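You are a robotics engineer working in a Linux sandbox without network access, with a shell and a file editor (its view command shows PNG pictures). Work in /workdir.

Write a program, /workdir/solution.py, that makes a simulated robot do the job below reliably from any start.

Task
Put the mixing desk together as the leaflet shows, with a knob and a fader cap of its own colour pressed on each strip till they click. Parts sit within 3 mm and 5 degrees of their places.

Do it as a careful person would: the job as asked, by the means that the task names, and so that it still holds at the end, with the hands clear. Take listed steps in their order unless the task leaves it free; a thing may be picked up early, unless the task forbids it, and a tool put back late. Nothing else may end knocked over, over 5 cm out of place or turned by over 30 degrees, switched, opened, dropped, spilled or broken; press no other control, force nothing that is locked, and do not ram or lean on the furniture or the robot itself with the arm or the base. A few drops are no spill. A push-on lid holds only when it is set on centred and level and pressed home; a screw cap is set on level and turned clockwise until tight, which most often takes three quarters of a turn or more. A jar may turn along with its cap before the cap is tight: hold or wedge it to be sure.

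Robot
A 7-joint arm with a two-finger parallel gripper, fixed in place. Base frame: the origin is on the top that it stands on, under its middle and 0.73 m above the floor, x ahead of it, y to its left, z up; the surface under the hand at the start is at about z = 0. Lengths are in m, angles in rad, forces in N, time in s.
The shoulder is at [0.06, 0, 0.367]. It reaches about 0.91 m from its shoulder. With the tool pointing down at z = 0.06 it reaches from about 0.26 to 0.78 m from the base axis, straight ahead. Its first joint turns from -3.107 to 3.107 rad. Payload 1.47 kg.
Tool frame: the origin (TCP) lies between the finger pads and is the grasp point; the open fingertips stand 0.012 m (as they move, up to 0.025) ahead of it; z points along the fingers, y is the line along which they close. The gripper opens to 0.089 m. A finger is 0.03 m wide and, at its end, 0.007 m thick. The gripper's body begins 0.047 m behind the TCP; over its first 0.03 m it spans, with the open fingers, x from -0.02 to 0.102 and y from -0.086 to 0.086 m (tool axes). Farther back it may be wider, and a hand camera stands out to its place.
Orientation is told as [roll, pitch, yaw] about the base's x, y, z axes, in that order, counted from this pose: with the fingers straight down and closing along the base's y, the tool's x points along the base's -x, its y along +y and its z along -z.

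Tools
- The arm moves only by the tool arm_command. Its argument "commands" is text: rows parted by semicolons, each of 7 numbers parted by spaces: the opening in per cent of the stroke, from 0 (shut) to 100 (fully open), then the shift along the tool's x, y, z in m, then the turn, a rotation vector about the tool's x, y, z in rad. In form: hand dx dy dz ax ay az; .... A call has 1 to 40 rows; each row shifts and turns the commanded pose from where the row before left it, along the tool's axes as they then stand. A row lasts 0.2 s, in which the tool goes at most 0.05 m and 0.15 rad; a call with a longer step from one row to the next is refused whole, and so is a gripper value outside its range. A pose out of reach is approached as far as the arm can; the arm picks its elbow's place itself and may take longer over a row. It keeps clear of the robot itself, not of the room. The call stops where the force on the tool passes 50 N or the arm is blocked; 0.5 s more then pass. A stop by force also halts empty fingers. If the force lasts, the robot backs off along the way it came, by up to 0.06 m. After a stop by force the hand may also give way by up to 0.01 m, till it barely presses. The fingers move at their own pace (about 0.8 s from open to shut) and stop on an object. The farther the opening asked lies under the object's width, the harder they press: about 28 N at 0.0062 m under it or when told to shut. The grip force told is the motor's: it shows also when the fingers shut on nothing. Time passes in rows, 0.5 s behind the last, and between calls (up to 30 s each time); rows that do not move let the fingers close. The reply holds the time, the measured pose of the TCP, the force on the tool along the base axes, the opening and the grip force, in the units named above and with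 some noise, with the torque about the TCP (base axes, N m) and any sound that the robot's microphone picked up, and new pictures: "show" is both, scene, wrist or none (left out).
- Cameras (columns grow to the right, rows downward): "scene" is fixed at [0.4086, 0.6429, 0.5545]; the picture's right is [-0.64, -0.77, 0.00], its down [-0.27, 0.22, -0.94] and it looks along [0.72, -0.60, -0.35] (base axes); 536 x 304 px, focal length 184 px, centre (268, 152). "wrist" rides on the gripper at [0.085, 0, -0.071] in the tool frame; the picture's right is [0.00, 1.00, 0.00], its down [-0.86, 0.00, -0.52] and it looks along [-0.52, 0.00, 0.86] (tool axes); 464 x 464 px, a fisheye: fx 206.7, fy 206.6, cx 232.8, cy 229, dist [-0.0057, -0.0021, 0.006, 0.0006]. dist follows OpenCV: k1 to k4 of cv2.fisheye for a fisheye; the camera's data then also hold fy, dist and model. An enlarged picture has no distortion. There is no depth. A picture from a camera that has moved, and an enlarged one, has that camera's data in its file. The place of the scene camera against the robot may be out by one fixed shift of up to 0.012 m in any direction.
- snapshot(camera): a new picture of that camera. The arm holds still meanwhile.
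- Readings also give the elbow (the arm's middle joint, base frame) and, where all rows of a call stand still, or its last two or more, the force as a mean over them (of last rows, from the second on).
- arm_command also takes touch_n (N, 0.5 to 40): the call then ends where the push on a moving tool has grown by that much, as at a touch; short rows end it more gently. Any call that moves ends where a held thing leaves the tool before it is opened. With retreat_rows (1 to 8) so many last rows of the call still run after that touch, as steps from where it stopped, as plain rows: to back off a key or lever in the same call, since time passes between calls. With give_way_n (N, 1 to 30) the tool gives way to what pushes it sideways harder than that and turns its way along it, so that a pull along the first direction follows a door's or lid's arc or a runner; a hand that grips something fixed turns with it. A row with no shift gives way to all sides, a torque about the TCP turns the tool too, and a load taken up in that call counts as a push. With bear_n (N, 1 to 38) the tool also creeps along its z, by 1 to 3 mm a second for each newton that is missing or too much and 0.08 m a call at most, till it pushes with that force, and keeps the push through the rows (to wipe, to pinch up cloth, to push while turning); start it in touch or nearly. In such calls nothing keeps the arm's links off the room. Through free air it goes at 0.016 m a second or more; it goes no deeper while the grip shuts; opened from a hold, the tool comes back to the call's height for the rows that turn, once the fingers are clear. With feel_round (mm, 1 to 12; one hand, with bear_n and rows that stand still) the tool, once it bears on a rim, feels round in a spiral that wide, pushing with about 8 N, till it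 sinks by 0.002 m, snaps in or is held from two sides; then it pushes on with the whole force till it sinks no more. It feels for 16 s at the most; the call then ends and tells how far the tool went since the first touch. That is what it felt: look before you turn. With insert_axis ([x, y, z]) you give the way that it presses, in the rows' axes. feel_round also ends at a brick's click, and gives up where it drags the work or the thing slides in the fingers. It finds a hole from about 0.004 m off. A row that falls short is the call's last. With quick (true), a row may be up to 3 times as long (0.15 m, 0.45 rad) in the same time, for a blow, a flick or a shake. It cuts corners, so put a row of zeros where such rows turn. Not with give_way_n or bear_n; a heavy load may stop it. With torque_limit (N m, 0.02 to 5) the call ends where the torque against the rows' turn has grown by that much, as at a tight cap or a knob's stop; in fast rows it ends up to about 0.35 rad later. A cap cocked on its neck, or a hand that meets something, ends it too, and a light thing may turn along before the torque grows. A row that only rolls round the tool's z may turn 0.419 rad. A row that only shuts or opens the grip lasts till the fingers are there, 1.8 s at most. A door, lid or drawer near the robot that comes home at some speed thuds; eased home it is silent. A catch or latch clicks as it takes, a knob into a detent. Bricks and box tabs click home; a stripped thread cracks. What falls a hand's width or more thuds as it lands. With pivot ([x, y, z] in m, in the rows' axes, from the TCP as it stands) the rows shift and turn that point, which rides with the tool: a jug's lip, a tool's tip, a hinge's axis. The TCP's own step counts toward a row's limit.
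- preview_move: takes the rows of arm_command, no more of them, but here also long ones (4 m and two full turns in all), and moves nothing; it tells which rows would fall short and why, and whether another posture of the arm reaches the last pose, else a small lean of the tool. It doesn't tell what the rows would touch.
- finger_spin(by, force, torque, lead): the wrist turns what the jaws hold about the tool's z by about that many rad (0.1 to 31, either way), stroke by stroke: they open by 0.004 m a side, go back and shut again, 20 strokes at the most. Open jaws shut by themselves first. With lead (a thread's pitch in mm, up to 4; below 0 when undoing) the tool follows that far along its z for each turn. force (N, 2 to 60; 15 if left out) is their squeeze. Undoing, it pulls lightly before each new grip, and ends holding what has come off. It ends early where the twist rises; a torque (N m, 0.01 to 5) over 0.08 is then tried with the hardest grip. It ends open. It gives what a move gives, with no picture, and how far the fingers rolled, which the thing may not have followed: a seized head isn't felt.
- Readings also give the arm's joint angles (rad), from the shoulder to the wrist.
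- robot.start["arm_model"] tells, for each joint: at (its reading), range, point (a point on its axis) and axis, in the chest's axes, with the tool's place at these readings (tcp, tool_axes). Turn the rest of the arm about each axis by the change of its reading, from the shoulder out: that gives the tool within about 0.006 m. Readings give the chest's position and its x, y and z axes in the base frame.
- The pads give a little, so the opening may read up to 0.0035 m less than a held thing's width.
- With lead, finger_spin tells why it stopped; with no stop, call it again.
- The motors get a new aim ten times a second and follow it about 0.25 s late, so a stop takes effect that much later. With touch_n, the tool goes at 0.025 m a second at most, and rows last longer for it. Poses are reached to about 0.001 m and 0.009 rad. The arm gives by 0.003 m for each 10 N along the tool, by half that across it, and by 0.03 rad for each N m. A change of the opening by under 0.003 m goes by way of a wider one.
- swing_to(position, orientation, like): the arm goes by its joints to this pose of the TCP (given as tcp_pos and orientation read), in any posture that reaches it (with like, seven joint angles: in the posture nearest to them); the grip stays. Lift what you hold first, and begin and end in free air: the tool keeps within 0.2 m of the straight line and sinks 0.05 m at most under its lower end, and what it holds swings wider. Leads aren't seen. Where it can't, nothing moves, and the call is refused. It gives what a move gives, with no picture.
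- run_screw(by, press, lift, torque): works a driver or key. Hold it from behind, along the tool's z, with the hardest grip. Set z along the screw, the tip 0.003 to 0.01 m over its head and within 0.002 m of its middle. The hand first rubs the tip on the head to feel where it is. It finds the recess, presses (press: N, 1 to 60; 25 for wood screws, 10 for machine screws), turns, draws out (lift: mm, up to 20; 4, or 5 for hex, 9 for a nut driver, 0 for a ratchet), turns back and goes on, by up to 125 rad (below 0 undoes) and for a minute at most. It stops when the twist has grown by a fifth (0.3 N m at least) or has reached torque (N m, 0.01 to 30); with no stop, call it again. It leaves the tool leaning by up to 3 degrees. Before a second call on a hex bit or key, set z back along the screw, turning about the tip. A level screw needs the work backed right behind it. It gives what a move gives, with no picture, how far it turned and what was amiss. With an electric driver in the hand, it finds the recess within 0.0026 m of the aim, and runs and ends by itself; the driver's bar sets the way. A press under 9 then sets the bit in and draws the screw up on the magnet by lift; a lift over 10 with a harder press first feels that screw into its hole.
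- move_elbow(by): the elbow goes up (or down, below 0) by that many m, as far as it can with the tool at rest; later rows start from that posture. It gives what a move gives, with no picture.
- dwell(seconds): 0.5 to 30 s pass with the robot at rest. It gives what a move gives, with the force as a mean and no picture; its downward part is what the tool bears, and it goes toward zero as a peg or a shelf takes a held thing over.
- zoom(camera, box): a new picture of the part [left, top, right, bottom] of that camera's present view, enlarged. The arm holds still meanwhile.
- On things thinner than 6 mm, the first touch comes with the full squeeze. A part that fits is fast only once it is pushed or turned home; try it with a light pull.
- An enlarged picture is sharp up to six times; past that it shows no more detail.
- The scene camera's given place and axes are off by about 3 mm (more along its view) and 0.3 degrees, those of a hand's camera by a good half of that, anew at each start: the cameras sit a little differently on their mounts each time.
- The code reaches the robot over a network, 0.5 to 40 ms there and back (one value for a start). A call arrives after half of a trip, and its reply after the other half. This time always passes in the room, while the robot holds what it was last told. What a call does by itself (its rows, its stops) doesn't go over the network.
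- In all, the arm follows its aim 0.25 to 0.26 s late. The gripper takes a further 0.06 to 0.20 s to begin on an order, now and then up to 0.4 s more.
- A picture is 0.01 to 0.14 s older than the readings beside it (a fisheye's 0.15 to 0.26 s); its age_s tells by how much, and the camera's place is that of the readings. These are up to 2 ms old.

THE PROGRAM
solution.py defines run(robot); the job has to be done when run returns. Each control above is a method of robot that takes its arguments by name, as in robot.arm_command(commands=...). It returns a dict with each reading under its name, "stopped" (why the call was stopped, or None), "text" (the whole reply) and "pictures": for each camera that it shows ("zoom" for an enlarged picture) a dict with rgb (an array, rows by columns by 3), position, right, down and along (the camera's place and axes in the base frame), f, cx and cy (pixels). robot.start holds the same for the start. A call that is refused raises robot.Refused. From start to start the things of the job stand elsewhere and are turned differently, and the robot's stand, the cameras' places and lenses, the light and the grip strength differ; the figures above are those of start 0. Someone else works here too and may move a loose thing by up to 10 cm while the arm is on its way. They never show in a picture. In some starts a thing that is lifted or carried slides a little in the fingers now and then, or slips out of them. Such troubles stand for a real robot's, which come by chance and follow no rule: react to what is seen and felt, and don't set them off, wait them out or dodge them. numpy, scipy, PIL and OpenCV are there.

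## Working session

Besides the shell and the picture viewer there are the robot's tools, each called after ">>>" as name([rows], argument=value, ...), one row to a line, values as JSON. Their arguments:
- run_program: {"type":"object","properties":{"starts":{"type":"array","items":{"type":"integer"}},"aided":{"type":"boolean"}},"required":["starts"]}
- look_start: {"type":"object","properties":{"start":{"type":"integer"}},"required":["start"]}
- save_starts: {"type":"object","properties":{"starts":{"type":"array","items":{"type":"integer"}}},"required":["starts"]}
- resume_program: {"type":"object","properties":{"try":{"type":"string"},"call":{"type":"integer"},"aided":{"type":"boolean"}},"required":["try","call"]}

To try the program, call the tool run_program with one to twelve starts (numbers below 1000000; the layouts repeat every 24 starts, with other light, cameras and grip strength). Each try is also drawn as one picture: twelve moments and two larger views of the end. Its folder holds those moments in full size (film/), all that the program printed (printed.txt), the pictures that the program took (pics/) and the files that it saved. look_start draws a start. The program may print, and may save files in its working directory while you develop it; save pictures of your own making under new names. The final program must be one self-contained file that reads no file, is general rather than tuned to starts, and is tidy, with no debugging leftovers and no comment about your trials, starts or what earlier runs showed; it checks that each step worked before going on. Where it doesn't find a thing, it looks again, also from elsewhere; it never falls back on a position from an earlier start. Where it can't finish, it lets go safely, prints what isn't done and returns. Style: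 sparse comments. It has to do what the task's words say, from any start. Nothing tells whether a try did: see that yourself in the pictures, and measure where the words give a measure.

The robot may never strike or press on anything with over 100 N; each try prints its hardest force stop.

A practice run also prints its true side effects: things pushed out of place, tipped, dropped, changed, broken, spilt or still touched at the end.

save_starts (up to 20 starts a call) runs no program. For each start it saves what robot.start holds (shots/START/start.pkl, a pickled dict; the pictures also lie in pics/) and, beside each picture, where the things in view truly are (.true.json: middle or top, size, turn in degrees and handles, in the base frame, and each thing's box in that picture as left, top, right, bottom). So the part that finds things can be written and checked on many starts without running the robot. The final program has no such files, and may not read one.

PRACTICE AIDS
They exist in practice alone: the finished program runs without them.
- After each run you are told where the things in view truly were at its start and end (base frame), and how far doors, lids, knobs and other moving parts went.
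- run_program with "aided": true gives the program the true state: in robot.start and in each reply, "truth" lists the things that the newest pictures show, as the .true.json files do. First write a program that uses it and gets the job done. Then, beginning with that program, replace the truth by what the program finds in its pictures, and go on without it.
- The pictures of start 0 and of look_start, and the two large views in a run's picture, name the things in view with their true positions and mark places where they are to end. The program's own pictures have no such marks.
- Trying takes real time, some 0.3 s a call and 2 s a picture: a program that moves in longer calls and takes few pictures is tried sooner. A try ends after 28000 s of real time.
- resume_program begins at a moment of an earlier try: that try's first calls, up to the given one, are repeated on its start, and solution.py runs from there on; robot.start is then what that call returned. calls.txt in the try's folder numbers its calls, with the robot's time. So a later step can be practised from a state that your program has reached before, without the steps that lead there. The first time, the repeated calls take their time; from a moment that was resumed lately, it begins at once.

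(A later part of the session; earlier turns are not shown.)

```bash
cd /workdir; ls; cat mk.sh; wc -l src/*; cat src/a_model.py
```

```text
__pycache__
ba.py
col.py
dev.py
e1.py
e2.py
e3.py
e4.py
e5.py
e6.py
e7.py
e8.py
lib0.py
lst.py
lst2.py
mk.sh
mont.py
mv.py
off.py
pics
runs
shots
solution.py
src
st.py
start0
t1.py
t2.py
t3.py
t4.py
t5.py
v
#!/bin/bash
# mk.sh job-file [final]
cd /workdir
if [ "$2" = final ]; then cat src/a_model.py src/b_vision.py src/c_arm.py $1 | grep -v '#DEV' > solution.py
else cat src/a_model.py src/b_vision.py src/c_arm.py $1 src/z_dev.py > solution.py; fi
python3 -m py_compile solution.py
  138 src/a_model.py
  292 src/b_vision.py
  112 src/c_arm.py
  401 src/d_job.py
  210 src/old_job.py
   21 src/stage1.py
  429 src/tmp.py
   23 src/x1.py
    7 src/x2.py
   19 src/x3.py
   39 src/z_dev.py
 1691 total
"""Assemble the mixing desk as its leaflet shows: strips, then knobs, then fader caps."""
from collections import namedtuple
from itertools import product

import cv2
import numpy as np
from scipy.ndimage import map_coordinates
from scipy.optimize import least_squares
from scipy.spatial.transform import Rotation

MM = 1e-3
DEG = np.pi / 180
BOARD = 11 * MM
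STROKE = 89 * MM
# Heights of the TCP for surveys and for empty travel, and of the foot of a carried part.
LOOKOUT, HIGH, CLEAR = 0.30, 0.18, 0.092
# Hue, its tolerance and the least saturation of each colour.
COLOURS = {'red': (359, 13, 0.45), 'yellow': (48, 10, 0.5),
           'green': (132, 35, 0.25), 'blue': (221, 22, 0.3)}


class Trouble(Exception):
    """A step did not work."""


# ---------------------------------------------------------------- poses (4 x 4)

def pose(at=(0, 0, 0), turn=(0, 0, 0)):
    T = np.eye(4)
    T[:3, :3] = Rotation.from_rotvec(turn).as_matrix()
    T[:3, 3] = at
    return T


def shift(x=0.0, y=0.0, z=0.0):
    return pose((x, y, z))


def flat(at, yaw=0.0):
    return pose(at, (0, 0, yaw))


def turned(T, degrees):
    return T @ pose(turn=(0, 0, degrees * DEG))


def at_height(T, z):
    return shift(z=z - T[2, 3]) @ T


def apply(T, points):
    return np.asarray(points) @ T[:3, :3].T + T[:3, 3]


def rotvec(T):
    return Rotation.from_matrix(T[:3, :3]).as_rotvec()


def heading(T):
    return np.arctan2(T[1, 0], T[0, 0])


def tilt(T):
    return np.arccos(np.clip(T[2, 2], -1, 1))


def wrap(angle, period=2 * np.pi):
    return (angle + period / 2) % period - period / 2


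def gap(A, B):
    return np.linalg.norm(A[:3, 3] - B[:3, 3])


inv = np.linalg.inv
DOWN = pose(turn=(np.pi, 0, 0))


# ---------------------------------------------------------------- the kit
# A part's origin is the middle of its printed top, and its x points to the desk's front.
# A mark is a row of point, normal, channel and half width. It lies on a line of that half
# width or, if that is zero, on an edge where the channel falls along the normal.

WHITE, BRIGHT, DARK, TINT = range(4)
Model = namedtuple('Model', 'name marks hull low high height width')


def spread(count):
    return (np.arange(count) + 1) * 2 / (count + 1) - 1


def outline_of(x, y, half_x, half_y, counts, channel, half=0.0, z=0.0):
    return [row for side in (-1, 1) for row in
            [(x + t * half_x, y + side * half_y, z, 0, side, 0, channel, half) for t in spread(counts[0])]
            + [(x + side * half_x, y + t * half_y, z, side, 0, 0, channel, half) for t in spread(counts[1])]]


def tick(x, y, half_length, count, half):
    return [(x, y + t * half_length, 0, 1, 0, 0, WHITE, half) for t in spread(count)]


def ring(x, radius, count, channel, half=0.0):
    return [(x + radius * np.cos(a), radius * np.sin(a), 0, -np.cos(a), -np.sin(a), 0, channel, half)
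            for a in np.arange(count) * 2 * np.pi / count]


def block(half_x, half_y, top, bottom, bevel=0.0):
    corners = [(sx * (half_x - bevel * (k != 0)), sy * (half_y - bevel * (k != 1)),
                z - sz * bevel * (k != 2))
               for sx, sy, (sz, z), k in product((-1, 1), (-1, 1), ((1, top), (-1, bottom)), range(3))]
    return sorted(set(corners))


def model(name, marks, hull, height, width):
    marks, hull = np.array(marks, float), np.array(hull, float) * MM
    marks[:, [0, 1, 2, 7]] *= MM
    low = np.append(hull.min(0)[:2], -height * MM)
    return Model(name, marks, hull, low, hull.max(0), height * MM, width * MM)


SLOTS = [-99, -33, 33, 99]
FRAME = model('frame',
              [row for y in SLOTS for row in outline_of(78.5, y, 7, 20, (4, 10), WHITE)
               + outline_of(-43.2, y, 3.5, 14, (2, 5), BRIGHT, z=-18.3)
               + outline_of(0, y, 67.65, 23.75, (12, 4), WHITE, half=0.8, z=-1.1)],
              block(88, 155, 3, -31), 31, 310)
STRIP = model('strip',
              [row for i in range(7) for y in (-9, 9) for row in tick(-10.1 + 10.92 * i, y, 6.7, 3, 0.45)]
              + outline_of(22.7, 0, 35.7, 2, (16, 2), DARK) + ring(-37.8, 14.62, 32, WHITE, 0.33),
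              block(66, 22, 0, -12), 33, 44)
KNOB = model('knob', ring(0, 5.95, 40, TINT),
             [(10.7 * np.cos(a), 10.7 * np.sin(a), z)
              for a in np.arange(24) * np.pi / 12 for z in (-0.7, -18.6)], 18.6, 22)
CAP = model('fader cap', tick(0, 0, 8, 20, 0.72), block(8, 11, -0.4, -18.5, 2), 18.5, 22)
PARTS = {part.name: part for part in (STRIP, KNOB, CAP)}
STRIP_SEAT = 14 * MM
POSTS = {'knob': -37.8 * MM, 'fader cap': 33.8 * MM}
POST_HEIGHT = 9 * MM
```

```bash
cd /workdir; cat src/b_vision.py
```

```text
# ---------------------------------------------------------------- pictures

class View:
    """A wrist picture with its camera, corrected by the measured mount error."""

    def __init__(self, picture, tcp, opening, mount, gains):
        self.picture, self.tcp, self.opening = picture, tcp, opening
        self.given = np.eye(4)
        self.given[:3] = np.column_stack([picture[k] for k in ('right', 'down', 'along', 'position')])
        self.remount(mount)
        self.focal = np.array([picture['f'], picture.get('fy', picture['f'])])
        self.centre = np.array([picture['cx'], picture['cy']])
        self.lens = picture['dist'] if picture.get('model') == 'fisheye' else None
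        self.rgb = cv2.GaussianBlur((picture['rgb'] * gains).astype(np.float32), (0, 0), 0.7)
        self.light, self.white = self.rgb.max(2), self.rgb.min(2)
        self.hsv = cv2.cvtColor(self.rgb, cv2.COLOR_RGB2HSV)
        around = cv2.blur(self.light, (15, 15)) + 5
        self.channels = {WHITE: self.white / around, BRIGHT: self.light / around, DARK: -self.light / around,
                         TINT: (self.light - self.white) / (self.light + 0.15 * self.light.mean())}

    def remount(self, mount):
        axes = self.tcp[:3, :3]
        self.eye = self.given.copy()
        self.eye[:3, 3] += axes @ mount[:3]
        self.eye[:3, :3] = Rotation.from_rotvec(axes @ mount[3:]).as_matrix() @ self.given[:3, :3]

    def bend(self, angle):
        return angle * np.polyval([*self.lens[::-1], 1], angle ** 2)

    def project(self, points):
        q = (np.asarray(points) - self.eye[:3, 3]) @ self.eye[:3, :3]
        if self.lens is None:
            scale = 1 / np.maximum(q[..., 2], 1e-3)
        else:
            radius = np.maximum(np.hypot(q[..., 0], q[..., 1]), 1e-9)
            scale = self.bend(np.minimum(np.arctan2(radius, q[..., 2]), 1.5)) / radius
        return self.centre + self.focal * q[..., :2] * scale[..., None]

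    def rays(self, pixels):
        xy = (np.asarray(pixels) - self.centre) / self.focal
        radius = np.maximum(np.linalg.norm(xy, axis=-1, keepdims=True), 1e-9)
        angle = np.arctan(radius) if self.lens is None else 2 * radius - self.bend(radius)
        return np.concatenate([xy / radius * np.sin(angle), np.cos(angle)], -1) @ self.eye[:3, :3].T

    def on_plane(self, pixels, z):
        rays = self.rays(pixels)
        return self.eye[:3, 3] + rays * ((self.eye[2, 3] - z) / np.maximum(-rays[..., 2:], 0.05))

    def meets(self, points, T, low, high):
        """Whether the box in frame T stands between the camera and each point."""
        eye = apply(inv(T), self.eye[:3, 3])
        way = apply(inv(T), points) - eye + 1e-12
        a, b = (np.asarray(low) - eye) / way, (np.asarray(high) - eye) / way
        near, far = np.minimum(a, b).max(-1), np.maximum(a, b).min(-1)
        return (near < far) & (near < 1) & (far > 0)

    def sees(self, points, covers=()):
        uv = self.project(points)
        size = np.array(self.light.shape[::-1])
        seen = ((uv > 3) & (uv < size - 4)).all(-1)
        if self.lens is not None:
            seen &= np.linalg.norm(uv - self.centre, axis=-1) < size[0] / 2 - 8
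        half, tip = self.opening / 2, finger_lead(self.opening) + 2 * MM
        boxes = [(self.tcp, (-0.03, -0.09, -0.2), (0.03, 0.09, -0.044)),
                 (self.tcp, (-0.017, half, -0.06), (0.017, half + 0.014, tip)),
                 (self.tcp, (-0.017, -half - 0.014, -0.06), (0.017, -half, tip)),
                 (self.tcp, (-0.022, half + 0.005, -0.06), (0.022, 0.09, tip - 0.035)),
                 (self.tcp, (-0.022, -0.09, -0.06), (0.022, -half - 0.005, tip - 0.035))]
        boxes += [(T, part.low - MM, part.high + MM) for part, T in covers]
        for box in boxes:
            seen &= ~self.meets(points, *box)
        return seen

    def sample(self, image, uv):
        return map_coordinates(image, [uv[..., 1], uv[..., 0]], order=1, mode='nearest')

    def mask(self, colour):
        hue, spread, least = COLOURS[colour]
        h, s, v = cv2.split(self.hsv)
        return ((abs(wrap(h - hue, 360)) < spread) & (s > least) & (s * v > 7)).astype(np.uint8)

    def blobs(self, colour, least=6):
        """Outlines of the patches of a colour."""
        mask = cv2.morphologyEx(self.mask(colour), cv2.MORPH_CLOSE, np.ones((3, 3), np.uint8))
        outlines, _ = cv2.findContours(mask, cv2.RETR_EXTERNAL, cv2.CHAIN_APPROX_NONE)
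        return [c[:, 0].astype(np.float32) for c in outlines if cv2.contourArea(c) >= least]

    def footprint(self, outline, z):
        """Pose (x along the longer side) and size of the level rectangle around an outline."""
        middle, size, angle = cv2.minAreaRect(self.on_plane(outline, z)[:, :2].astype(np.float32))
        return flat((*middle, z), (angle + 90 * (size[1] > size[0])) * DEG), np.sort(size)[::-1]


def finger_lead(opening):
    """How far the fingertips stand ahead of the TCP."""
    return np.interp(opening / MM, [0, 22, 34, 45, 55, 70, 89], [25, 25.2, 24.6, 23.5, 22, 18.4, 12.3]) * MM


def outline_marks(view, part, T):
    """Marks along the part's silhouette as this view sees it."""
    uv = view.project(apply(T, part.hull)).astype(np.float32)
    loop = part.hull[cv2.convexHull(uv, returnPoints=False)[:, 0]]
    eye = apply(inv(T), view.eye[:3, 3])
    rows = []
    for a, b in zip(loop, np.roll(loop, -1, 0)):
        normal = np.cross(b - a, a - eye)
        normal *= np.sign(normal @ (a - loop.mean(0))) / (np.linalg.norm(normal) + 1e-12)
        count = int(np.ceil(np.linalg.norm(b - a) / (2 * MM)))
        rows += [(*(a + (b - a) * (i + 0.5) / count), *normal, TINT, 0) for i in range(count)]
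    return np.array(rows)


Edges = namedtuple('Edges', 'points pixels normals valid')


def find_edges(view, part, T, reach, outline=False, covers=()):
    """Search across each visible mark for the edge that it makes in the picture."""
    facing = apply(inv(T), view.eye[:3, 3])
    marks = part.marks if facing[2] > 0.2 * np.linalg.norm(facing) else part.marks[:0]
    if outline:
        marks = np.vstack([marks, outline_marks(view, part, T)])
    marks = marks[view.sees(apply(T, marks[:, :3]), covers)]
    points, out = marks[:, :3], marks[:, 3:6]
    uv = view.project(apply(T, points))
    across = view.project(apply(T, points + 0.1 * MM * out)) - uv
    along = view.project(apply(T, points + 0.1 * MM * np.cross(out, (0, 0, 1)))) - uv
    normals = along[:, ::-1] * (1, -1)
    normals[out[:, 2] != 0] = across[out[:, 2] != 0]
    normals /= np.linalg.norm(normals, axis=1, keepdims=True) + 1e-12
    stretch = (normals * across).sum(1, keepdims=True)
    normals *= np.sign(stretch)
    span = np.maximum(abs(stretch) * reach / (0.1 * MM), 1.5)
    steps = np.arange(-np.ceil(span.max(initial=1)) - 1.5, np.ceil(span.max(initial=1)) + 2, 0.5)
    lines = uv[:, None] + steps[:, None] * normals[:, None]
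    is_line = marks[:, 7:] > 0
    flank = (normals * is_line * np.maximum(abs(stretch) * marks[:, 7:] / (0.1 * MM), 1.2))[:, None]
    profile = np.zeros(lines.shape[:2])
    for kind, image in view.channels.items():
        own = marks[:, 6] == kind
        profile[own] = view.sample(image, (lines + flank)[own]) \
            - is_line[own] * view.sample(image, (lines - flank)[own])
    fall, steps = profile[:, :-4] - profile[:, 4:], steps[2:-2]
    peak = (fall[:, 1:-1] >= fall[:, :-2]) & (fall[:, 1:-1] > fall[:, 2:]) & (abs(steps[1:-1]) <= span)
    merit = np.where(peak, fall[:, 1:-1], 0) * (1 - 0.6 * np.minimum((steps[1:-1] / span) ** 2, 1))
    best = merit.argmax(1) + 1
    a, b, c = (fall[np.arange(len(best)), best + k] for k in (-1, 0, 1))
    offset = steps[best] + np.clip(0.25 * (a - c) / np.minimum(a - 2 * b + c, -1e-9), -0.25, 0.25)
    return Edges(points, uv + offset[:, None] * normals, normals, merit.max(1) > 0.03)


def misfit(view, edges, T):
    return ((view.project(apply(T, edges.points)) - edges.pixels) * edges.normals).sum(1)


# How far a pose may stray from its guess along and about its own axes.
UNITS = np.array([MM] * 3 + [DEG] * 3)
LEVEL = UNITS * (10, 10, 0.2, 0.1, 0.1, 10)
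FREE = UNITS * (10, 10, 10, 10, 10, 10)
SWUNG = UNITS * (5, 1, 5, 1, 8, 1)
SLID = UNITS * (0.2, 0.1, 2, 0.02, 0.02, 0.02)
SHIFTED = UNITS * (5, 0.1, 0.02, 0.02, 0.02, 0.02)
Fit = namedtuple('Fit', 'pose score merit')


def fit(views, part, guess, slack, reach=3 * MM, outline=False, covers=()):
    """Refine a pose on the edges in the views; the score is the share of marks that agree."""
    slack = slack * (1, 1, 1, 1, 1, 1e-3 if part is KNOB else 1)
    step = np.zeros(6)

    def errors(delta):
        T = guess @ pose(delta[:3], delta[3:])
        return np.concatenate([misfit(view, found, T) for view, found in zip(views, edges)])

    per_pixel = np.mean([gap(view.eye, guess) / view.focal[0] for view in views])
    for span in np.geomspace(reach, 0.5 * MM, 5):
        edges = [find_edges(view, part, guess @ pose(step[:3], step[3:]), span, outline, covers)
                 for view in views]
        valid = np.concatenate([found.valid for found in edges])
        if valid.sum() < 12:
            return Fit(guess, 0.0, 0.0)
        for _ in range(3):
            error = errors(step)
            slope = np.column_stack([errors(step + d) - error for d in np.eye(6) * 1e-5]) / 1e-5
            weight = valid / (1 + (error / max(0.3 * span / per_pixel, 0.5)) ** 2)
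            normal = slope.T @ (slope * weight[:, None]) + np.diag(slack ** -2.0)
            step -= np.linalg.solve(normal, slope.T @ (weight * error) + step / slack ** 2)
    agree = valid & (abs(errors(step)) < max(0.4 * MM / per_pixel, 1.0))
    return Fit(guess @ pose(step[:3], step[3:]), agree.mean(), agree.sum() - 0.5 * (~agree).sum())


def best_fit(views, part, guesses, slack, good=0.85, **options):
    """The first good fit from these guesses, or else the best."""
    best = Fit(guesses[0], 0.0, 0.0)
    for guess in guesses:
        best = max(best, fit(views, part, guess, slack, **options), key=lambda result: result.score)
        if best.score > good:
            break
    return best


def around(*poses):
    return [T @ shift(x * MM, y * MM) for x, y in ((0, 0), (3, 0), (-3, 0), (0, 3), (0, -3)) for T in poses]


def calibrate(views, frame):
    """The camera's mount error that lets all these views agree on one pose of the frame."""
    edges = [find_edges(view, FRAME, best_fit([view], FRAME, around(frame), LEVEL * (1, 1, 10, 3, 3, 1)).pose,
                        0.7 * MM) for view in views]

    def errors(x):
        T = frame @ flat((x[6], x[7], 0), x[8])
        for view in views:
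            view.remount(x[:6])
        return np.concatenate([misfit(view, found, T)[found.valid] for view, found in zip(views, edges)]
                              + [x[:6] / (UNITS * (1, 1, 1, 0.1, 0.1, 0.1))])

    x = least_squares(errors, np.zeros(9), loss='soft_l1', f_scale=0.5, x_scale=1e-3).x
    return x[:6], frame @ flat((x[6], x[7], 0), x[8])


def spot_frame(view, cell=2 * MM):
    """Coarse pose of the frame, from its row of white labels on a dark body."""
    z = BOARD + FRAME.height
    x, y = np.meshgrid(*[np.arange(-0.6, 0.6, cell)] * 2)
    grid = np.stack([x + view.eye[0, 3], y + view.eye[1, 3], np.full_like(x, z)], -1)
    shade = np.log(view.white + 8)
    plan = view.sample(shade, view.project(grid))
    bright = cv2.GaussianBlur(plan, (0, 0), 3 * MM / cell) - cv2.GaussianBlur(plan, (0, 0), 12 * MM / cell)
    labels = []
    for level in (0.1, 0.2, 0.3):
        _, _, stats, middles = cv2.connectedComponentsWithStats((bright > level).astype(np.uint8))
        fitting = (stats[:, 4] * cell ** 2 > 150 * MM ** 2) & (stats[:, 2:4].max(1) * cell < 55 * MM)
        labels += list(middles[fitting] * cell + grid[0, 0, :2])

    def shades(T, xs, ys, height=0.0):
        points = np.array([[(a, b + at, height) for a in xs for b in ys] for at in SLOTS]) * MM
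        return view.sample(shade, view.project(apply(T, points))).mean(1)

    best = (0.25, None)
    for a, b in product(labels, labels):
        if abs(np.hypot(*(b - a)) - 132 * MM) > 8 * MM:
            continue
        T = flat((*(a + b) / 2, z), np.arctan2(a[0] - b[0], b[1] - a[1])) @ shift(-78.5 * MM, 33 * MM)
        white = shades(T, (75, 78.5, 82), np.arange(-18, 19, 4)).min()
        dark = max(shades(T, xs, ys).max()
                   for xs, ys in product(((75, 78.5, 82), np.arange(-70, 70, 10)), ((-33, -32), (32, 33))))
        best = max(best, (white - dark, T), key=lambda r: r[0])
    return best[1]


def patches(views, colour):
    """Pose and size of each patch of a colour that both views show at one place."""
    found = []
    middles = [[(blob, view.footprint(blob, BOARD)[0][:3, 3] - view.eye[:3, 3]) for blob in view.blobs(colour)]
               for view in views]
    first, second = (view.eye[:3, 3] for view in views)
    for (blob_a, a), (blob_b, b) in product(*middles):
        s, t = np.linalg.lstsq(np.column_stack([a, -b]), second - first, rcond=None)[0]
        point = second + t * b
        if np.linalg.norm(first + s * a - point) > 6 * MM or not 0.5 < t < 1.5:
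            continue
        (_, other), (T, size) = views[0].footprint(blob_a, point[2]), views[1].footprint(blob_b, point[2])
        if 12 * MM < size[0] < 170 * MM and size[1] > 7 * MM and 0.5 < size[0] / other[0] < 2:
            found.append((T, size))
    return found


def leaflet_rows(view):
    """Rows of four strips as the leaflet draws them: (colours from left to right, pixels)."""
    bars = {}
    for colour in COLOURS:
        shapes = [(c.mean(0), cv2.contourArea(cv2.convexHull(c)), c) for c in view.blobs(colour, 15)]
        bars[colour] = sorted(shapes, key=lambda s: -s[1])[:10]
    rows = []
    for group in product(*bars.values()):
        areas = [s[1] for s in group]
        if max(areas) > 3 * min(areas):
            continue
        middles = np.array([s[0] for s in group])
        rays = view.rays(middles)
        left = np.cross((0, 0, 1), rays.mean(0))
        order = np.argsort(-rays @ left)
        hops = np.diff(middles[order], axis=0)
        pitch = np.linalg.norm(hops.mean(0))
        if pitch < 4 or np.linalg.norm(hops - hops.mean(0), axis=1).max() > 0.3 * pitch:
            continue
        across = hops.mean(0)[::-1] * (1, -1) / pitch
        if min(np.ptp(s[2] @ across) for s in group) > 1.0 * pitch and min(areas) > 0.4 * pitch ** 2:
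            rows.append(([list(COLOURS)[i] for i in order], np.vstack([s[2] for s in group])))
    return rows
```

```bash
cd /workdir; cat src/c_arm.py; cat src/z_dev.py
```

```text
# ---------------------------------------------------------------- the arm

class Arm:
    """Moves between poses of the TCP and takes pictures with the wrist camera."""

    def __init__(self, robot):
        self.robot, self.width, self.sounds = robot, STROKE, ''
        self.mount, self.gains = np.zeros(6), np.ones(3)
        self.read(robot.start)
        self.first = self.view(robot.start['pictures']['wrist'])
        links = robot.start['arm_model']
        shoulder, elbow, wrist, tcp = np.array([*links['point'][1:6:2], links['tcp']])
        self.shoulder = shoulder + robot.start['chest position']
        self.span = np.linalg.norm(elbow - shoulder) + np.linalg.norm(wrist - elbow)
        self.hand_length = (tcp - wrist) @ links['axis'][6]
        self.hand_offset = np.linalg.norm(np.cross(tcp - wrist, links['axis'][6]))

    def read(self, reply):
        self.tcp = pose(reply['tcp_pos'])
        self.tcp[:3, :3] = Rotation.from_euler('xyz', reply['orientation']).as_matrix() * (-1, 1, -1)
        self.opening, self.stopped = reply['opening'], reply['stopped']
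        self.sounds += f" {reply.get('heard') or ''}"

    def reaches(self, T):
        x, y, z = apply(inv(T), self.shoulder)
        return np.hypot(np.hypot(x, y) - self.hand_offset, z + self.hand_length) < self.span - 8 * MM

    def is_at(self, T):
        return gap(self.tcp, T) < 5 * MM and np.linalg.norm(rotvec(inv(self.tcp) @ T)) < 2 * DEG

    def send(self, rows, **options):
        hand = np.clip(100 * self.width / STROKE, 0, 100)
        text = '; '.join(' '.join(f'{v:.5f}' for v in (hand, *row)) for row in rows)
        self.read(self.robot.arm_command(commands=text, **options))

    def move(self, goal, step=0.04, rest=1, **options):
        """One straight call towards the goal; tells whether it got there."""
        way, turn = goal[:3, 3] - self.tcp[:3, 3], rotvec(inv(self.tcp) @ goal)
        count = int(max(np.linalg.norm(way) / step, np.linalg.norm(turn) / 0.12)) + 1
        axes = [(self.tcp @ pose(turn=turn * i / count))[:3, :3] for i in range(count)]
        rows = [(*(way @ A / count), *(turn / count)) for A in axes]
        self.send((rows + [(0,) * 6] * rest)[:40], **options)
        return not self.stopped and self.is_at(goal)

    def go(self, goal, **options):
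        """A move through free air."""
        for _ in range(3):
            if self.move(goal, **options):
                return
            if self.stopped:
                break
        raise Trouble(f'a move fell short ({self.stopped or "out of reach"})')

    def feel(self, goal, force=4.0, step=4 * MM):
        """A slow move that ends at a touch; tells whether it got there."""
        return self.move(goal, max(step, gap(self.tcp, goal) / 35), rest=1, touch_n=force)

    def lower(self, goal, spare=0.0):
        """A careful descent; tells whether it came this near to the goal's height."""
        for _ in range(2):
            if self.feel(goal, 5.0, step=5 * MM) or self.stopped:
                break
        return self.tcp[2, 3] < goal[2, 3] + (spare if self.stopped else 5 * MM)

    def wiggle(self, force):
        """Feel round for the way in, then bear straight down."""
        self.send([(0,) * 6] * 2, bear_n=force, feel_round=3, insert_axis=list(-self.tcp[2, :3]))

    def trim(self, goal, within=0.45 * MM):
        for _ in range(5):
            error = goal[:3, 3] - self.tcp[:3, 3]
            if np.hypot(*error[:2]) < within and abs(error[2]) < MM:
                return
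            self.move(shift(*(-0.3 * error)) @ goal, rest=1)

    def travel(self, goal, step=0.04):
        """Straight up to the goal's height if that is higher, then across."""
        if self.tcp[2, 3] < goal[2, 3] - 3 * MM:
            rise = at_height(self.tcp, goal[2, 3])
            self.go(rise if self.reaches(rise) else at_height(self.tcp, HIGH), step=step, rest=0)
        if not self.is_at(goal):
            self.go(goal, step=step)

    def swing(self, bearing):
        """Go high over the table with the elbow up and the camera looking back at the robot."""
        self.read(self.robot.swing_to(
            position=[0.55 * np.cos(bearing), 0.55 * np.sin(bearing), 0.36],
            orientation=[0, 0, np.pi], like=[bearing, 0.1, 0, 1.85, 0, 1.2, bearing]))

    def grip(self, width):
        self.width = width
        self.send([(0,) * 6])

    def holds(self):
        return self.width == 0 and self.opening > 5 * MM

    def view(self, picture):
        return View(picture, self.tcp, self.opening, self.mount, self.gains)

    def look(self):
        return self.view(self.robot.snapshot(camera='wrist')['pictures']['wrist'])

    def zoom(self, points):
        """An enlarged picture that holds these points."""
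        uv = self.first.project(apply(self.first.tcp @ inv(self.tcp), points))
        size = min(self.first.light.shape)
        half = np.clip(np.ptp(uv, axis=0).max() / 2 + 4, size / 12, size / 3)
        middle = np.clip((uv.min(0) + uv.max(0)) / 2, half, size - 1 - half)
        box = [int(v) for v in (*(middle - half), *(middle + half))]
        return self.view(self.robot.zoom(camera='wrist', box=box)['pictures']['zoom'])


# ---- development only
import pickle as _pk
np.set_printoptions(precision=2, suppress=True, linewidth=200)
def show(T): return np.r_[T[:3, 3] * 1e3, np.degrees(rotvec(T))]
class _Rec:
    def __init__(s, robot):
        s._r = robot; s.start = robot.start; s.Refused = robot.Refused; s.n = 0; s.last = robot.start; s.truth = {}
        _pk.dump(robot.start, open('r000.pkl', 'wb')); s._note(robot.start)
    def _note(s, d):
        for t in d.get('truth') or []: s.truth[t['name']] = t
    def __getattr__(s, name):
        def call(**kw):
            d = getattr(s._r, name)(**kw); s.n += 1; s._note(d)
            if d.get('time', 0) > 700: raise SystemExit('dev time limit')
            if 'tcp_pos' in d:
                s.last = d
                extra = {k: v for k, v in kw.items() if k != 'commands'}
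                log('   #%d %s' % (s.n, name), np.array(d['tcp_pos']) * 1e3, np.degrees(d['orientation']), 'F', d['ft_force'], 'T', d['ft_torque'], 'op', d['opening'], extra or '', (d['stopped'] or '')[:110], d.get('heard') or '')
            if d.get('pictures'):
                e = dict(d); e.update({k: s.last[k] for k in ('tcp_pos', 'orientation', 'opening')}); e['kw'] = kw
                _pk.dump(e, open('r%03d.pkl' % s.n, 'wb'))
                log('   #%d %s' % (s.n, name), kw)
            return d
        return call
_f = open('log.txt', 'w')
def log(*a): print(*a, file=_f, flush=True)
def tru(colour, part):
    for k, t in REC.truth.items():
        if k.startswith(colour) and k.endswith(part.name): return t['centre'], t['yaw'], t['tilt']
    return (0, 0, 0), 0, 0
_run = run
if 'STAGE' not in globals(): STAGE = lambda job: None
def run(robot):
    global REC
    REC = _Rec(robot)
    try: _run(REC)
    except SystemExit as e: print(e)
```

```bash
cd /workdir; cat src/d_job.py
```

```text
# ---------------------------------------------------------------- grasps

Thing = namedtuple('Thing', 'colour part pose low high')
Grasp = namedtuple('Grasp', 'yaw lean along width')
FINGER = 15 * MM
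LOOK_ABOVE = 45 * MM


def tool_for(part, T, grasp, depth=None):
    """The tool's pose on the top of an upright part; the fingers lean to the part's front."""
    lead, lean = finger_lead(part.width), grasp.lean * DEG
    tool = turned(T, grasp.yaw) @ pose((grasp.along * MM, 0, 0), (0, -lean, 0)) @ DOWN \
        @ shift(x=10 * MM * np.sin(lean), z=7 * MM - lead)
    lowest = apply(tool, [(-FINGER, 0, lead), (FINGER, 0, lead)])[:, 2].min()
    if depth is None:
        depth = (11.5 if part is STRIP else 13.5) * MM
    return shift(z=T[2, 3] - depth - lowest) @ tool


def breadth(part, yaw):
    """The part's width between fingers that are turned by this yaw."""
    return np.ptp(part.hull[:, :2] @ (-np.sin(yaw * DEG), np.cos(yaw * DEG)))


def grasps_of(part):
    """The ways to grip an upright part, each with what counts against it."""
    yaws = (0,) if part is STRIP else range(-90, 91, 15)
    offsets = (0, -15, 15, -30, 30, -40, 40) if part is STRIP else (0,)
    return [(abs(yaw) / 40 + (part is CAP) * abs(wrap(yaw, 90)) / 6 + abs(along) / 12 - play / 10,
             Grasp(yaw, lean, along, breadth(part, yaw) + play * MM))
            for yaw, lean, along, play in product(yaws, range(-20, 50, 5), offsets, (20, 14, 9))]


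def centred(held):
    return shift(y=-held[1, 3]) @ held


def hand_points(tool, width):
    lead = finger_lead(width)
    fingers = [(x, side * (width / 2 + out * MM), lead - up * MM)
               for x, side, (out, up) in product(np.linspace(-FINGER, FINGER, 5), (-1, 1),
                                                 ((0, 0), (7, 0), (11, 7), (15, 14), (19, 21), (23, 28)))]
    body = product(np.linspace(-0.02, 0.102, 7), np.linspace(-1, 1, 9) * (width / 2 + 0.042), [-0.047])
    return apply(tool, fingers + list(body))


def clearance(points, things):
    gaps = [0.03]
    for thing in things:
        local = apply(inv(thing.pose), points)
        gaps.append(np.maximum(thing.low - local, local - thing.high).max(1).min())
    return min(gaps)


# ---------------------------------------------------------------- the job

class Job:
    def __init__(self, robot):
        self.robot, self.arm = robot, Arm(robot)
        self.frame, self.order = None, []
        self.loose, self.placed = [], {}
        self.in_hand, self.blocked = None, set()

    def covers(self):
        return [(PARTS[name], self.frame @ T) for (name, _), T in self.placed.items()]

    def obstacles(self):
        return self.loose + [Thing(None, part, T, part.low, part.high)
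                             for part, T in [(FRAME, self.frame)] + self.covers()]

    def hover(self, T, z):
        """Bring the empty hand over a place, or as near to it as the arm reaches."""
        goal = flat((*T[:2, 3], z), heading(self.frame)) @ DOWN
        inward = (self.arm.shoulder - goal[:3, 3]) * (0.01, 0.01, 0)
        while not self.arm.reaches(goal):
            goal = pose(inward) @ goal
        self.arm.width = STROKE
        self.arm.travel(goal)

    def lookout(self, aside=0.0):
        self.hover(self.frame @ shift(0.02, aside), LOOKOUT)
        return self.arm.look()

    def balance(self, view):
        """Take the grey board in front of the frame as neutral."""
        points = apply(self.frame, [(0.11, y, -FRAME.height) for y in np.arange(-0.3, 0.3, 0.01)])
        uv = view.project(points).astype(int).clip(0, len(view.rgb) - 1)
        grey = np.median(view.picture['rgb'][uv[:, 1], uv[:, 0]], 0) + 1.0
        self.arm.gains = grey.mean() / grey

    def measure_frame(self):
        """Refine the frame's pose from the lookout; tells whether it is there."""
        view = self.lookout()
        spotted = spot_frame(view)
        if spotted is not None and gap(spotted, self.frame) > 6 * MM:
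            self.frame = spotted
        self.balance(view)
        view = self.arm.zoom(apply(self.frame, FRAME.hull))
        found = best_fit([view], FRAME, around(self.frame), LEVEL, covers=self.covers())
        log('frame', show(found.pose), found.score)  #DEV
        self.frame = flat((*found.pose[:2, 3], BOARD + FRAME.height), heading(found.pose))
        return found.score > 0.5

    def find_frame(self):
        arm = self.arm
        arm.go(at_height(arm.tcp, max(arm.tcp[2, 3], 0.36)))
        bearing = 0.6 * np.arctan2(arm.tcp[1, 3], arm.tcp[0, 3])
        for turn in (0, -0.6, 0.6, -1.2, 1.2):
            arm.swing(bearing + turn)
            self.frame = spot_frame(arm.look())
            if self.frame is not None and self.measure_frame():
                return
        raise Trouble('the frame was not found')

    def calibrate_camera(self):
        views = []
        for z, yaw in ((LOOKOUT, 0), (0.15, -60), (0.15, 60), (0.13, 0)):
            self.arm.go(turned(at_height(self.frame, z), yaw) @ DOWN)
            views.append(self.arm.zoom(apply(self.frame, FRAME.hull)))
        self.arm.mount, self.frame = calibrate(views, self.frame)
        log('mount', self.arm.mount / UNITS, show(self.frame))  #DEV

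    def read_leaflet(self):
        arm = self.arm
        for aside, pitch in product((0, -0.15, 0.15), (0, 0.45)):
            arm.go(self.frame @ pose((0, aside, LOOKOUT - self.frame[2, 3]), (0, pitch, 0)) @ DOWN)
            view = arm.look()
            rows = leaflet_rows(view)
            if rows:
                pixels = np.vstack([row[1] for row in rows])
                rows += leaflet_rows(arm.zoom(view.eye[:3, 3] + 0.3 * view.rays(pixels)))
            orders = [row[0] for row in rows]
            log('leaflet', [''.join(c[0] for c in o) for o in orders])  #DEV
            for order in orders:
                if orders.count(order) >= max(2, 0.7 * len(orders)):
                    self.order = order
                    return
        raise Trouble('the leaflet could not be read')

    # ------------------------------------------------------------ finding parts

    def survey(self, aside=0.0):
        """List the patches of colour that two lookouts place low beside the frame or on it."""
        views = [self.lookout(aside + side) for side in (-0.06, 0.06)]
        self.loose = []
        for colour in COLOURS:
            for T, size in patches(views, colour):
                x, y, z = apply(inv(self.frame), T[:3, 3])
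                top = 0.085 if x > -0.1 else 0.047
                taken = colour in self.order and ('strip', colour) in self.placed \
                    and gap(self.frame @ self.placed['strip', colour], T) < 0.04
                if -0.015 < T[2, 3] < top and np.hypot(x, y) < 0.5 and not taken:
                    half = np.append(size / 2, 12 * MM)
                    part = STRIP if size[0] > 70 * MM else None
                    self.loose.append(Thing(colour, part, T, -half - (0, 0, 0.03), half))
                    log('lead', colour, np.array([x, y, T[2, 3], *size]) * 1e3)  #DEV
        self.loose.sort(key=lambda thing: thing.pose[2, 3] > 0.047)

    def measure(self, part, guesses, slack=LEVEL, view=None):
        view = view or self.arm.zoom(apply(guesses[0], part.hull * 1.3))
        return best_fit([view], part, guesses, slack, outline=part is not STRIP)

    def identify(self, thing):
        """Look at a patch from above and tell which part it is and how it stands."""
        self.hover(thing.pose, HIGH)
        half = thing.high + (0.025, 0.025, 0)
        view = self.arm.zoom(apply(thing.pose, list(product(*zip(-half, half)))))
        best = (0.6, None)
        for part in (STRIP,) if thing.part is STRIP else (KNOB, CAP):
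            prints = [view.footprint(blob, BOARD + part.height - 8 * MM) for blob in view.blobs(thing.colour, 300)]
            prints = [T for T, size in prints if 0.6 < size[0] / max(part.high - part.low) < 1.7]
            if not prints:
                continue
            T = at_height(min(prints, key=lambda T: gap(T, thing.pose)), BOARD + part.height)
            ahead = flat(T[:3, 3], heading(self.frame))
            guesses = {'strip': [T, turned(T, 180)], 'knob': [ahead],
                       'fader cap': [turned(ahead, a) for a in (0, 22, -22, 45, -45, 68, -68, 90)]}[part.name]
            found = self.measure(part, around(*guesses), view=view)
            log('cand', part.name, show(T)[:2], show(found.pose), round(found.score, 2), tru(thing.colour, part))  #DEV
            best = max(best, (found.score, Thing(thing.colour, part, found.pose, part.low, part.high)),
                       key=lambda result: result[0])
            if best[0] > 0.85:
                break
        return best[1]

    def find(self, part, colour):
        for aside in (None, 0.0, -0.15, 0.15):
            if aside is not None:
                self.survey(aside)
            for thing in list(self.loose):
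                if thing.colour == colour and (thing.part is part or (thing.part is None and part is not STRIP)):
                    self.loose = [other for other in self.loose if other is not thing]
                    thing = self.identify(thing)
                    if thing and thing.part is part:
                        return thing.pose
                    if thing:
                        self.loose.append(thing)
        raise Trouble(f'the {colour} {part.name} was not found')

    # ------------------------------------------------------------ picking

    def outreach(self, points):
        return np.linalg.norm((points - self.frame[:3, 3])[..., :2], axis=-1).max()

    def best_grasp(self, part, T, grasps, wary, depth=None):
        """The plainest grasp within reach that leaves the hand room, and that room.

        A wary hand also keeps close to the middle of the kit."""
        things, options = self.obstacles(), []
        for cost, grasp in grasps:
            tool = tool_for(part, T, grasp, depth)
            if self.arm.reaches(tool) and self.arm.reaches(at_height(tool, HIGH)):
                points = hand_points(tool, grasp.width)
                room = min(clearance(points, things), points[:, 2].min() - BOARD + 2 * MM)
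                cost += abs(grasp.lean) / 10 + max(0, 4 - room / MM) + wary * self.outreach(points) / (5 * MM)
                options.append((cost, grasp, room))
        if not options:
            raise Trouble(f'the {part.name} is out of reach')
        log('grasp', min(options))  #DEV
        return min(options)[1:]

    def free_strip(self, T, wary):
        """Take a strip by its fader post and draw it to where there is more room."""
        arm, things = self.arm, self.obstacles()
        body = list(product(np.linspace(-0.066, 0.066, 12), (-0.022, 0, 0.022), [-0.022]))

        def room(way):
            return clearance(apply(pose(way) @ T, body), things)

        ways = [size * np.array([np.cos(a), np.sin(a), 0])
                for size, a in product((0, 0.02, 0.04), np.arange(12) * 30 * DEG)]
        least = min(room(ways[0]), 3 * MM) - MM
        way = max((way for way in ways if all(room(way * k / 3) > least for k in (1, 2, 3))),
                  key=lambda way: room(way) - (0.1 + wary) * self.outreach(T[:3, 3] + way))
        pinches = [(abs(yaw) / 90, Grasp(yaw, lean, 0, 24 * MM)) for yaw, lean in product((0, -90, 90), (0, -15, 15, 30))]
        post = T @ shift(POSTS[CAP.name])
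        grasp, _ = self.best_grasp(STRIP, post, pinches, wary, -1.5 * MM)
        tool = tool_for(STRIP, post, grasp, -1.5 * MM)
        arm.width = grasp.width
        arm.travel(at_height(tool, HIGH))
        log('free', way, show(tool))  #DEV
        if arm.lower(shift(z=15 * MM) @ tool) and arm.lower(tool, spare=2 * MM):
            arm.grip(0)
            arm.move(shift(z=1.5 * MM) @ pose(way) @ arm.tcp, step=5 * MM, touch_n=10)
            arm.grip(grasp.width)

    def pick(self, part, colour):
        """Grip the part and return its pose in the tool's frame."""
        arm, wary = self.arm, (part.name, colour) in self.blocked
        T = self.find(part, colour)
        grasp, room = self.best_grasp(part, T, grasps_of(part), wary and part is not STRIP)
        tool = tool_for(part, T, grasp)
        if part is STRIP and room < -2 * MM:
            self.free_strip(T, wary)
            raise Trouble(f'the {colour} strip was hemmed in')
        arm.width = grasp.width
        arm.travel(at_height(tool, HIGH))
        arm.lower(shift(z=LOOK_ABOVE) @ tool)
        found = self.measure(part, around(T))
        log('close', show(found.pose), found.score, tru(colour, part))  #DEV
        if found.score < 0.6:
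            raise Trouble(f'the {colour} {part.name} is no longer where it was')
        T = found.pose
        tool = tool_for(part, T, grasp)
        if not arm.lower(tool, spare=4 * MM):
            wary = room > 4 * MM and arm.tcp[2, 3] > tool[2, 3] + 15 * MM
            if wary:
                self.blocked.add((part.name, colour))
            if part is STRIP:
                self.free_strip(T, wary)
            raise Trouble(f'the hand met something on its way to the {colour} {part.name}')
        if not arm.stopped:
            arm.trim(tool, 0.8 * MM)
        arm.grip(0)
        if not breadth(part, 90 * round(grasp.yaw / 90)) - 4 * MM < arm.opening < breadth(part, grasp.yaw) + 4 * MM:
            arm.grip(grasp.width)
            raise Trouble(f'the grip missed the {colour} {part.name}')
        self.in_hand = (arm.tcp, grasp.width)
        guesses = [T, turned(T, wrap(grasp.yaw, 90))] if part is CAP else [T]
        found = self.measure(part, [arm.tcp @ centred(inv(arm.tcp) @ guess) for guess in guesses])
        log('gripped', show(inv(T) @ found.pose), found.score, show(DOWN @ inv(arm.tcp) @ found.pose), tru(colour, part))  #DEV
        if found.score < 0.45:
            raise Trouble(f'the {colour} {part.name} sits badly in the fingers')
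        return centred(inv(arm.tcp) @ found.pose)

    def let_go(self):
        """Put a held part back where it was taken, and lift the hand clear."""
        arm = self.arm
        if arm.holds() and self.in_hand:
            tool, width = self.in_hand
            arm.travel(at_height(tool, CLEAR + 0.045))
            arm.feel(shift(z=-3 * MM) @ tool)
            arm.grip(width)
        self.in_hand = None
        arm.move(at_height(arm.tcp, max(arm.tcp[2, 3], HIGH)))

    # ------------------------------------------------------------ fitting

    def base_of(self, part, colour):
        """What the part goes on, that thing's pose, and the part's place on it."""
        if part is STRIP:
            return FRAME, self.frame, shift(0, SLOTS[self.order.index(colour)] * MM, STRIP_SEAT)
        return STRIP, self.frame @ self.placed['strip', colour], shift(POSTS[part.name], 0, part.height)

    def aim(self, part, colour, held):
        """Measure the held part and its place in one picture."""
        arm = self.arm
        base, at, offset = self.base_of(part, colour)
        area = product((-0.03, 0.09), (-0.03, 0.03)) if part is STRIP else product((-0.02, 0.06), (-0.02, 0.02))
        ground = apply(at @ at_height(offset, 0), [(x, y, 0) for x, y in area])
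        view = arm.zoom(np.vstack([apply(arm.tcp @ held, part.hull), ground]))
        guesses = [shift(z=-drop * MM) @ arm.tcp @ held for drop in (0, 3, 6, 9, -3)]
        if part is STRIP:
            own = best_fit([view], part, guesses, SWUNG)
        else:
            own = best_fit([view], part, guesses, SLID, good=0.88)
        covers = [(part, own.pose)] + [cover for cover in self.covers() if cover[0] is not base]
        under = best_fit([view], base, around(at), LEVEL, covers=covers)
        log('aim', show(inv(arm.tcp @ held) @ own.pose), round(own.score, 2), show(under.pose), round(under.score, 2), tru(colour, part), 'est', show(own.pose)[:3])  #DEV
        if own.score < 0.5:
            raise Trouble(f'the {colour} {part.name} has shifted in the fingers')
        if under.score < 0.5:
            raise Trouble(f'the {base.name} is no longer where it was')
        return inv(arm.tcp) @ own.pose, under.pose @ offset

    def press(self, part, goal, insist):
        """Feel the way down to the goal; tells whether the part went home."""
        arm = self.arm

        def home():
            log('felt', (arm.tcp[:3, 3] - goal[:3, 3]) * 1e3, arm.sounds, (arm.stopped or '')[:90])  #DEV
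            return arm.tcp[2, 3] < goal[2, 3] + 2 * MM if part is STRIP else 'snap' in arm.sounds

        arm.sounds = ''
        arm.feel(shift(z=-3 * MM) @ goal, 4, step=2 * MM)
        if insist and not home() and arm.holds():
            arm.wiggle(6 if part is STRIP else 13)
        return home() and arm.holds()

    def put(self, part, colour, held):
        arm = self.arm
        _, at, offset = self.base_of(part, colour)
        place = at @ offset
        depth = STRIP.height - STRIP_SEAT if part is STRIP else POST_HEIGHT
        arm.travel(at_height(place, CLEAR + part.height) @ inv(held), step=0.025)
        held, place = self.aim(part, colour, held)
        for attempt, x in enumerate((0, 0, 0.8, -0.8, 0) if part is STRIP else (-0.4, 0, 2.5, -2.5)):
            arm.go(shift(z=depth + 3 * MM) @ place @ inv(held), step=0.015)
            held, place = self.aim(part, colour, held)
            goal = place @ shift(x * MM) @ inv(held)
            arm.go(shift(z=depth + 1.5 * MM) @ goal, rest=1)
            arm.trim(shift(z=depth + 1.5 * MM) @ goal)
            if self.press(part, goal, insist=part is not STRIP or attempt > 3):
                break
        else:
            raise Trouble(f'the {colour} {part.name} did not go home')
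        arm.grip(arm.opening + (11 if part is STRIP else 18) * MM)
        self.in_hand = None
        arm.go(shift(z=LOOK_ABOVE) @ goal)
        found = fit([arm.zoom(apply(place, part.hull * 1.3))], part, place,
                    LEVEL * (1, 1, 5, 1, 1, 1) if part is STRIP else LEVEL)
        log('placed', show(found.pose), found.score, show(inv(place) @ found.pose), arm.sounds, tru(colour, part))  #DEV
        if found.score < 0.6 or gap(found.pose, place) > 6 * MM or found.pose[2, 3] > place[2, 3] + 2.5 * MM \
                or 'pop' in arm.sounds:
            raise Trouble(f'the {colour} {part.name} did not stay in its place')
        self.placed[part.name, colour] = inv(self.frame) @ found.pose

    def install(self, part, colour):
        try:
            self.put(part, colour, self.pick(part, colour))
        except Trouble as trouble:
            print(f'Trouble: {trouble}')
            log('TROUBLE', trouble, tru(colour, part))  #DEV
            self.arm.look()  #DEV
            self.let_go()
            self.measure_frame()
            self.survey()
            log('after', tru(colour, part))  #DEV

    def run(self):
        self.find_frame()
        self.calibrate_camera()
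        self.read_leaflet()
        STAGE(self)  #DEV
        for part, _, colour, _ in product((STRIP, KNOB, CAP), range(2), self.order, range(3)):
            if (part.name, colour) not in self.placed and (part is STRIP or ('strip', colour) in self.placed):
                log('=====', colour, part.name)  #DEV
                self.install(part, colour)
        self.lookout()
        missing = [f'{colour} {name}' for name, colour in product(PARTS, self.order)
                   if (name, colour) not in self.placed]
        print('Not fitted: ' + ', '.join(missing) if missing else 'The mixing desk is complete.')


def run(robot):
    try:
        Job(robot).run()
    except (Trouble, robot.Refused) as trouble:
        print(f'The mixing desk is not assembled: {trouble}')
```

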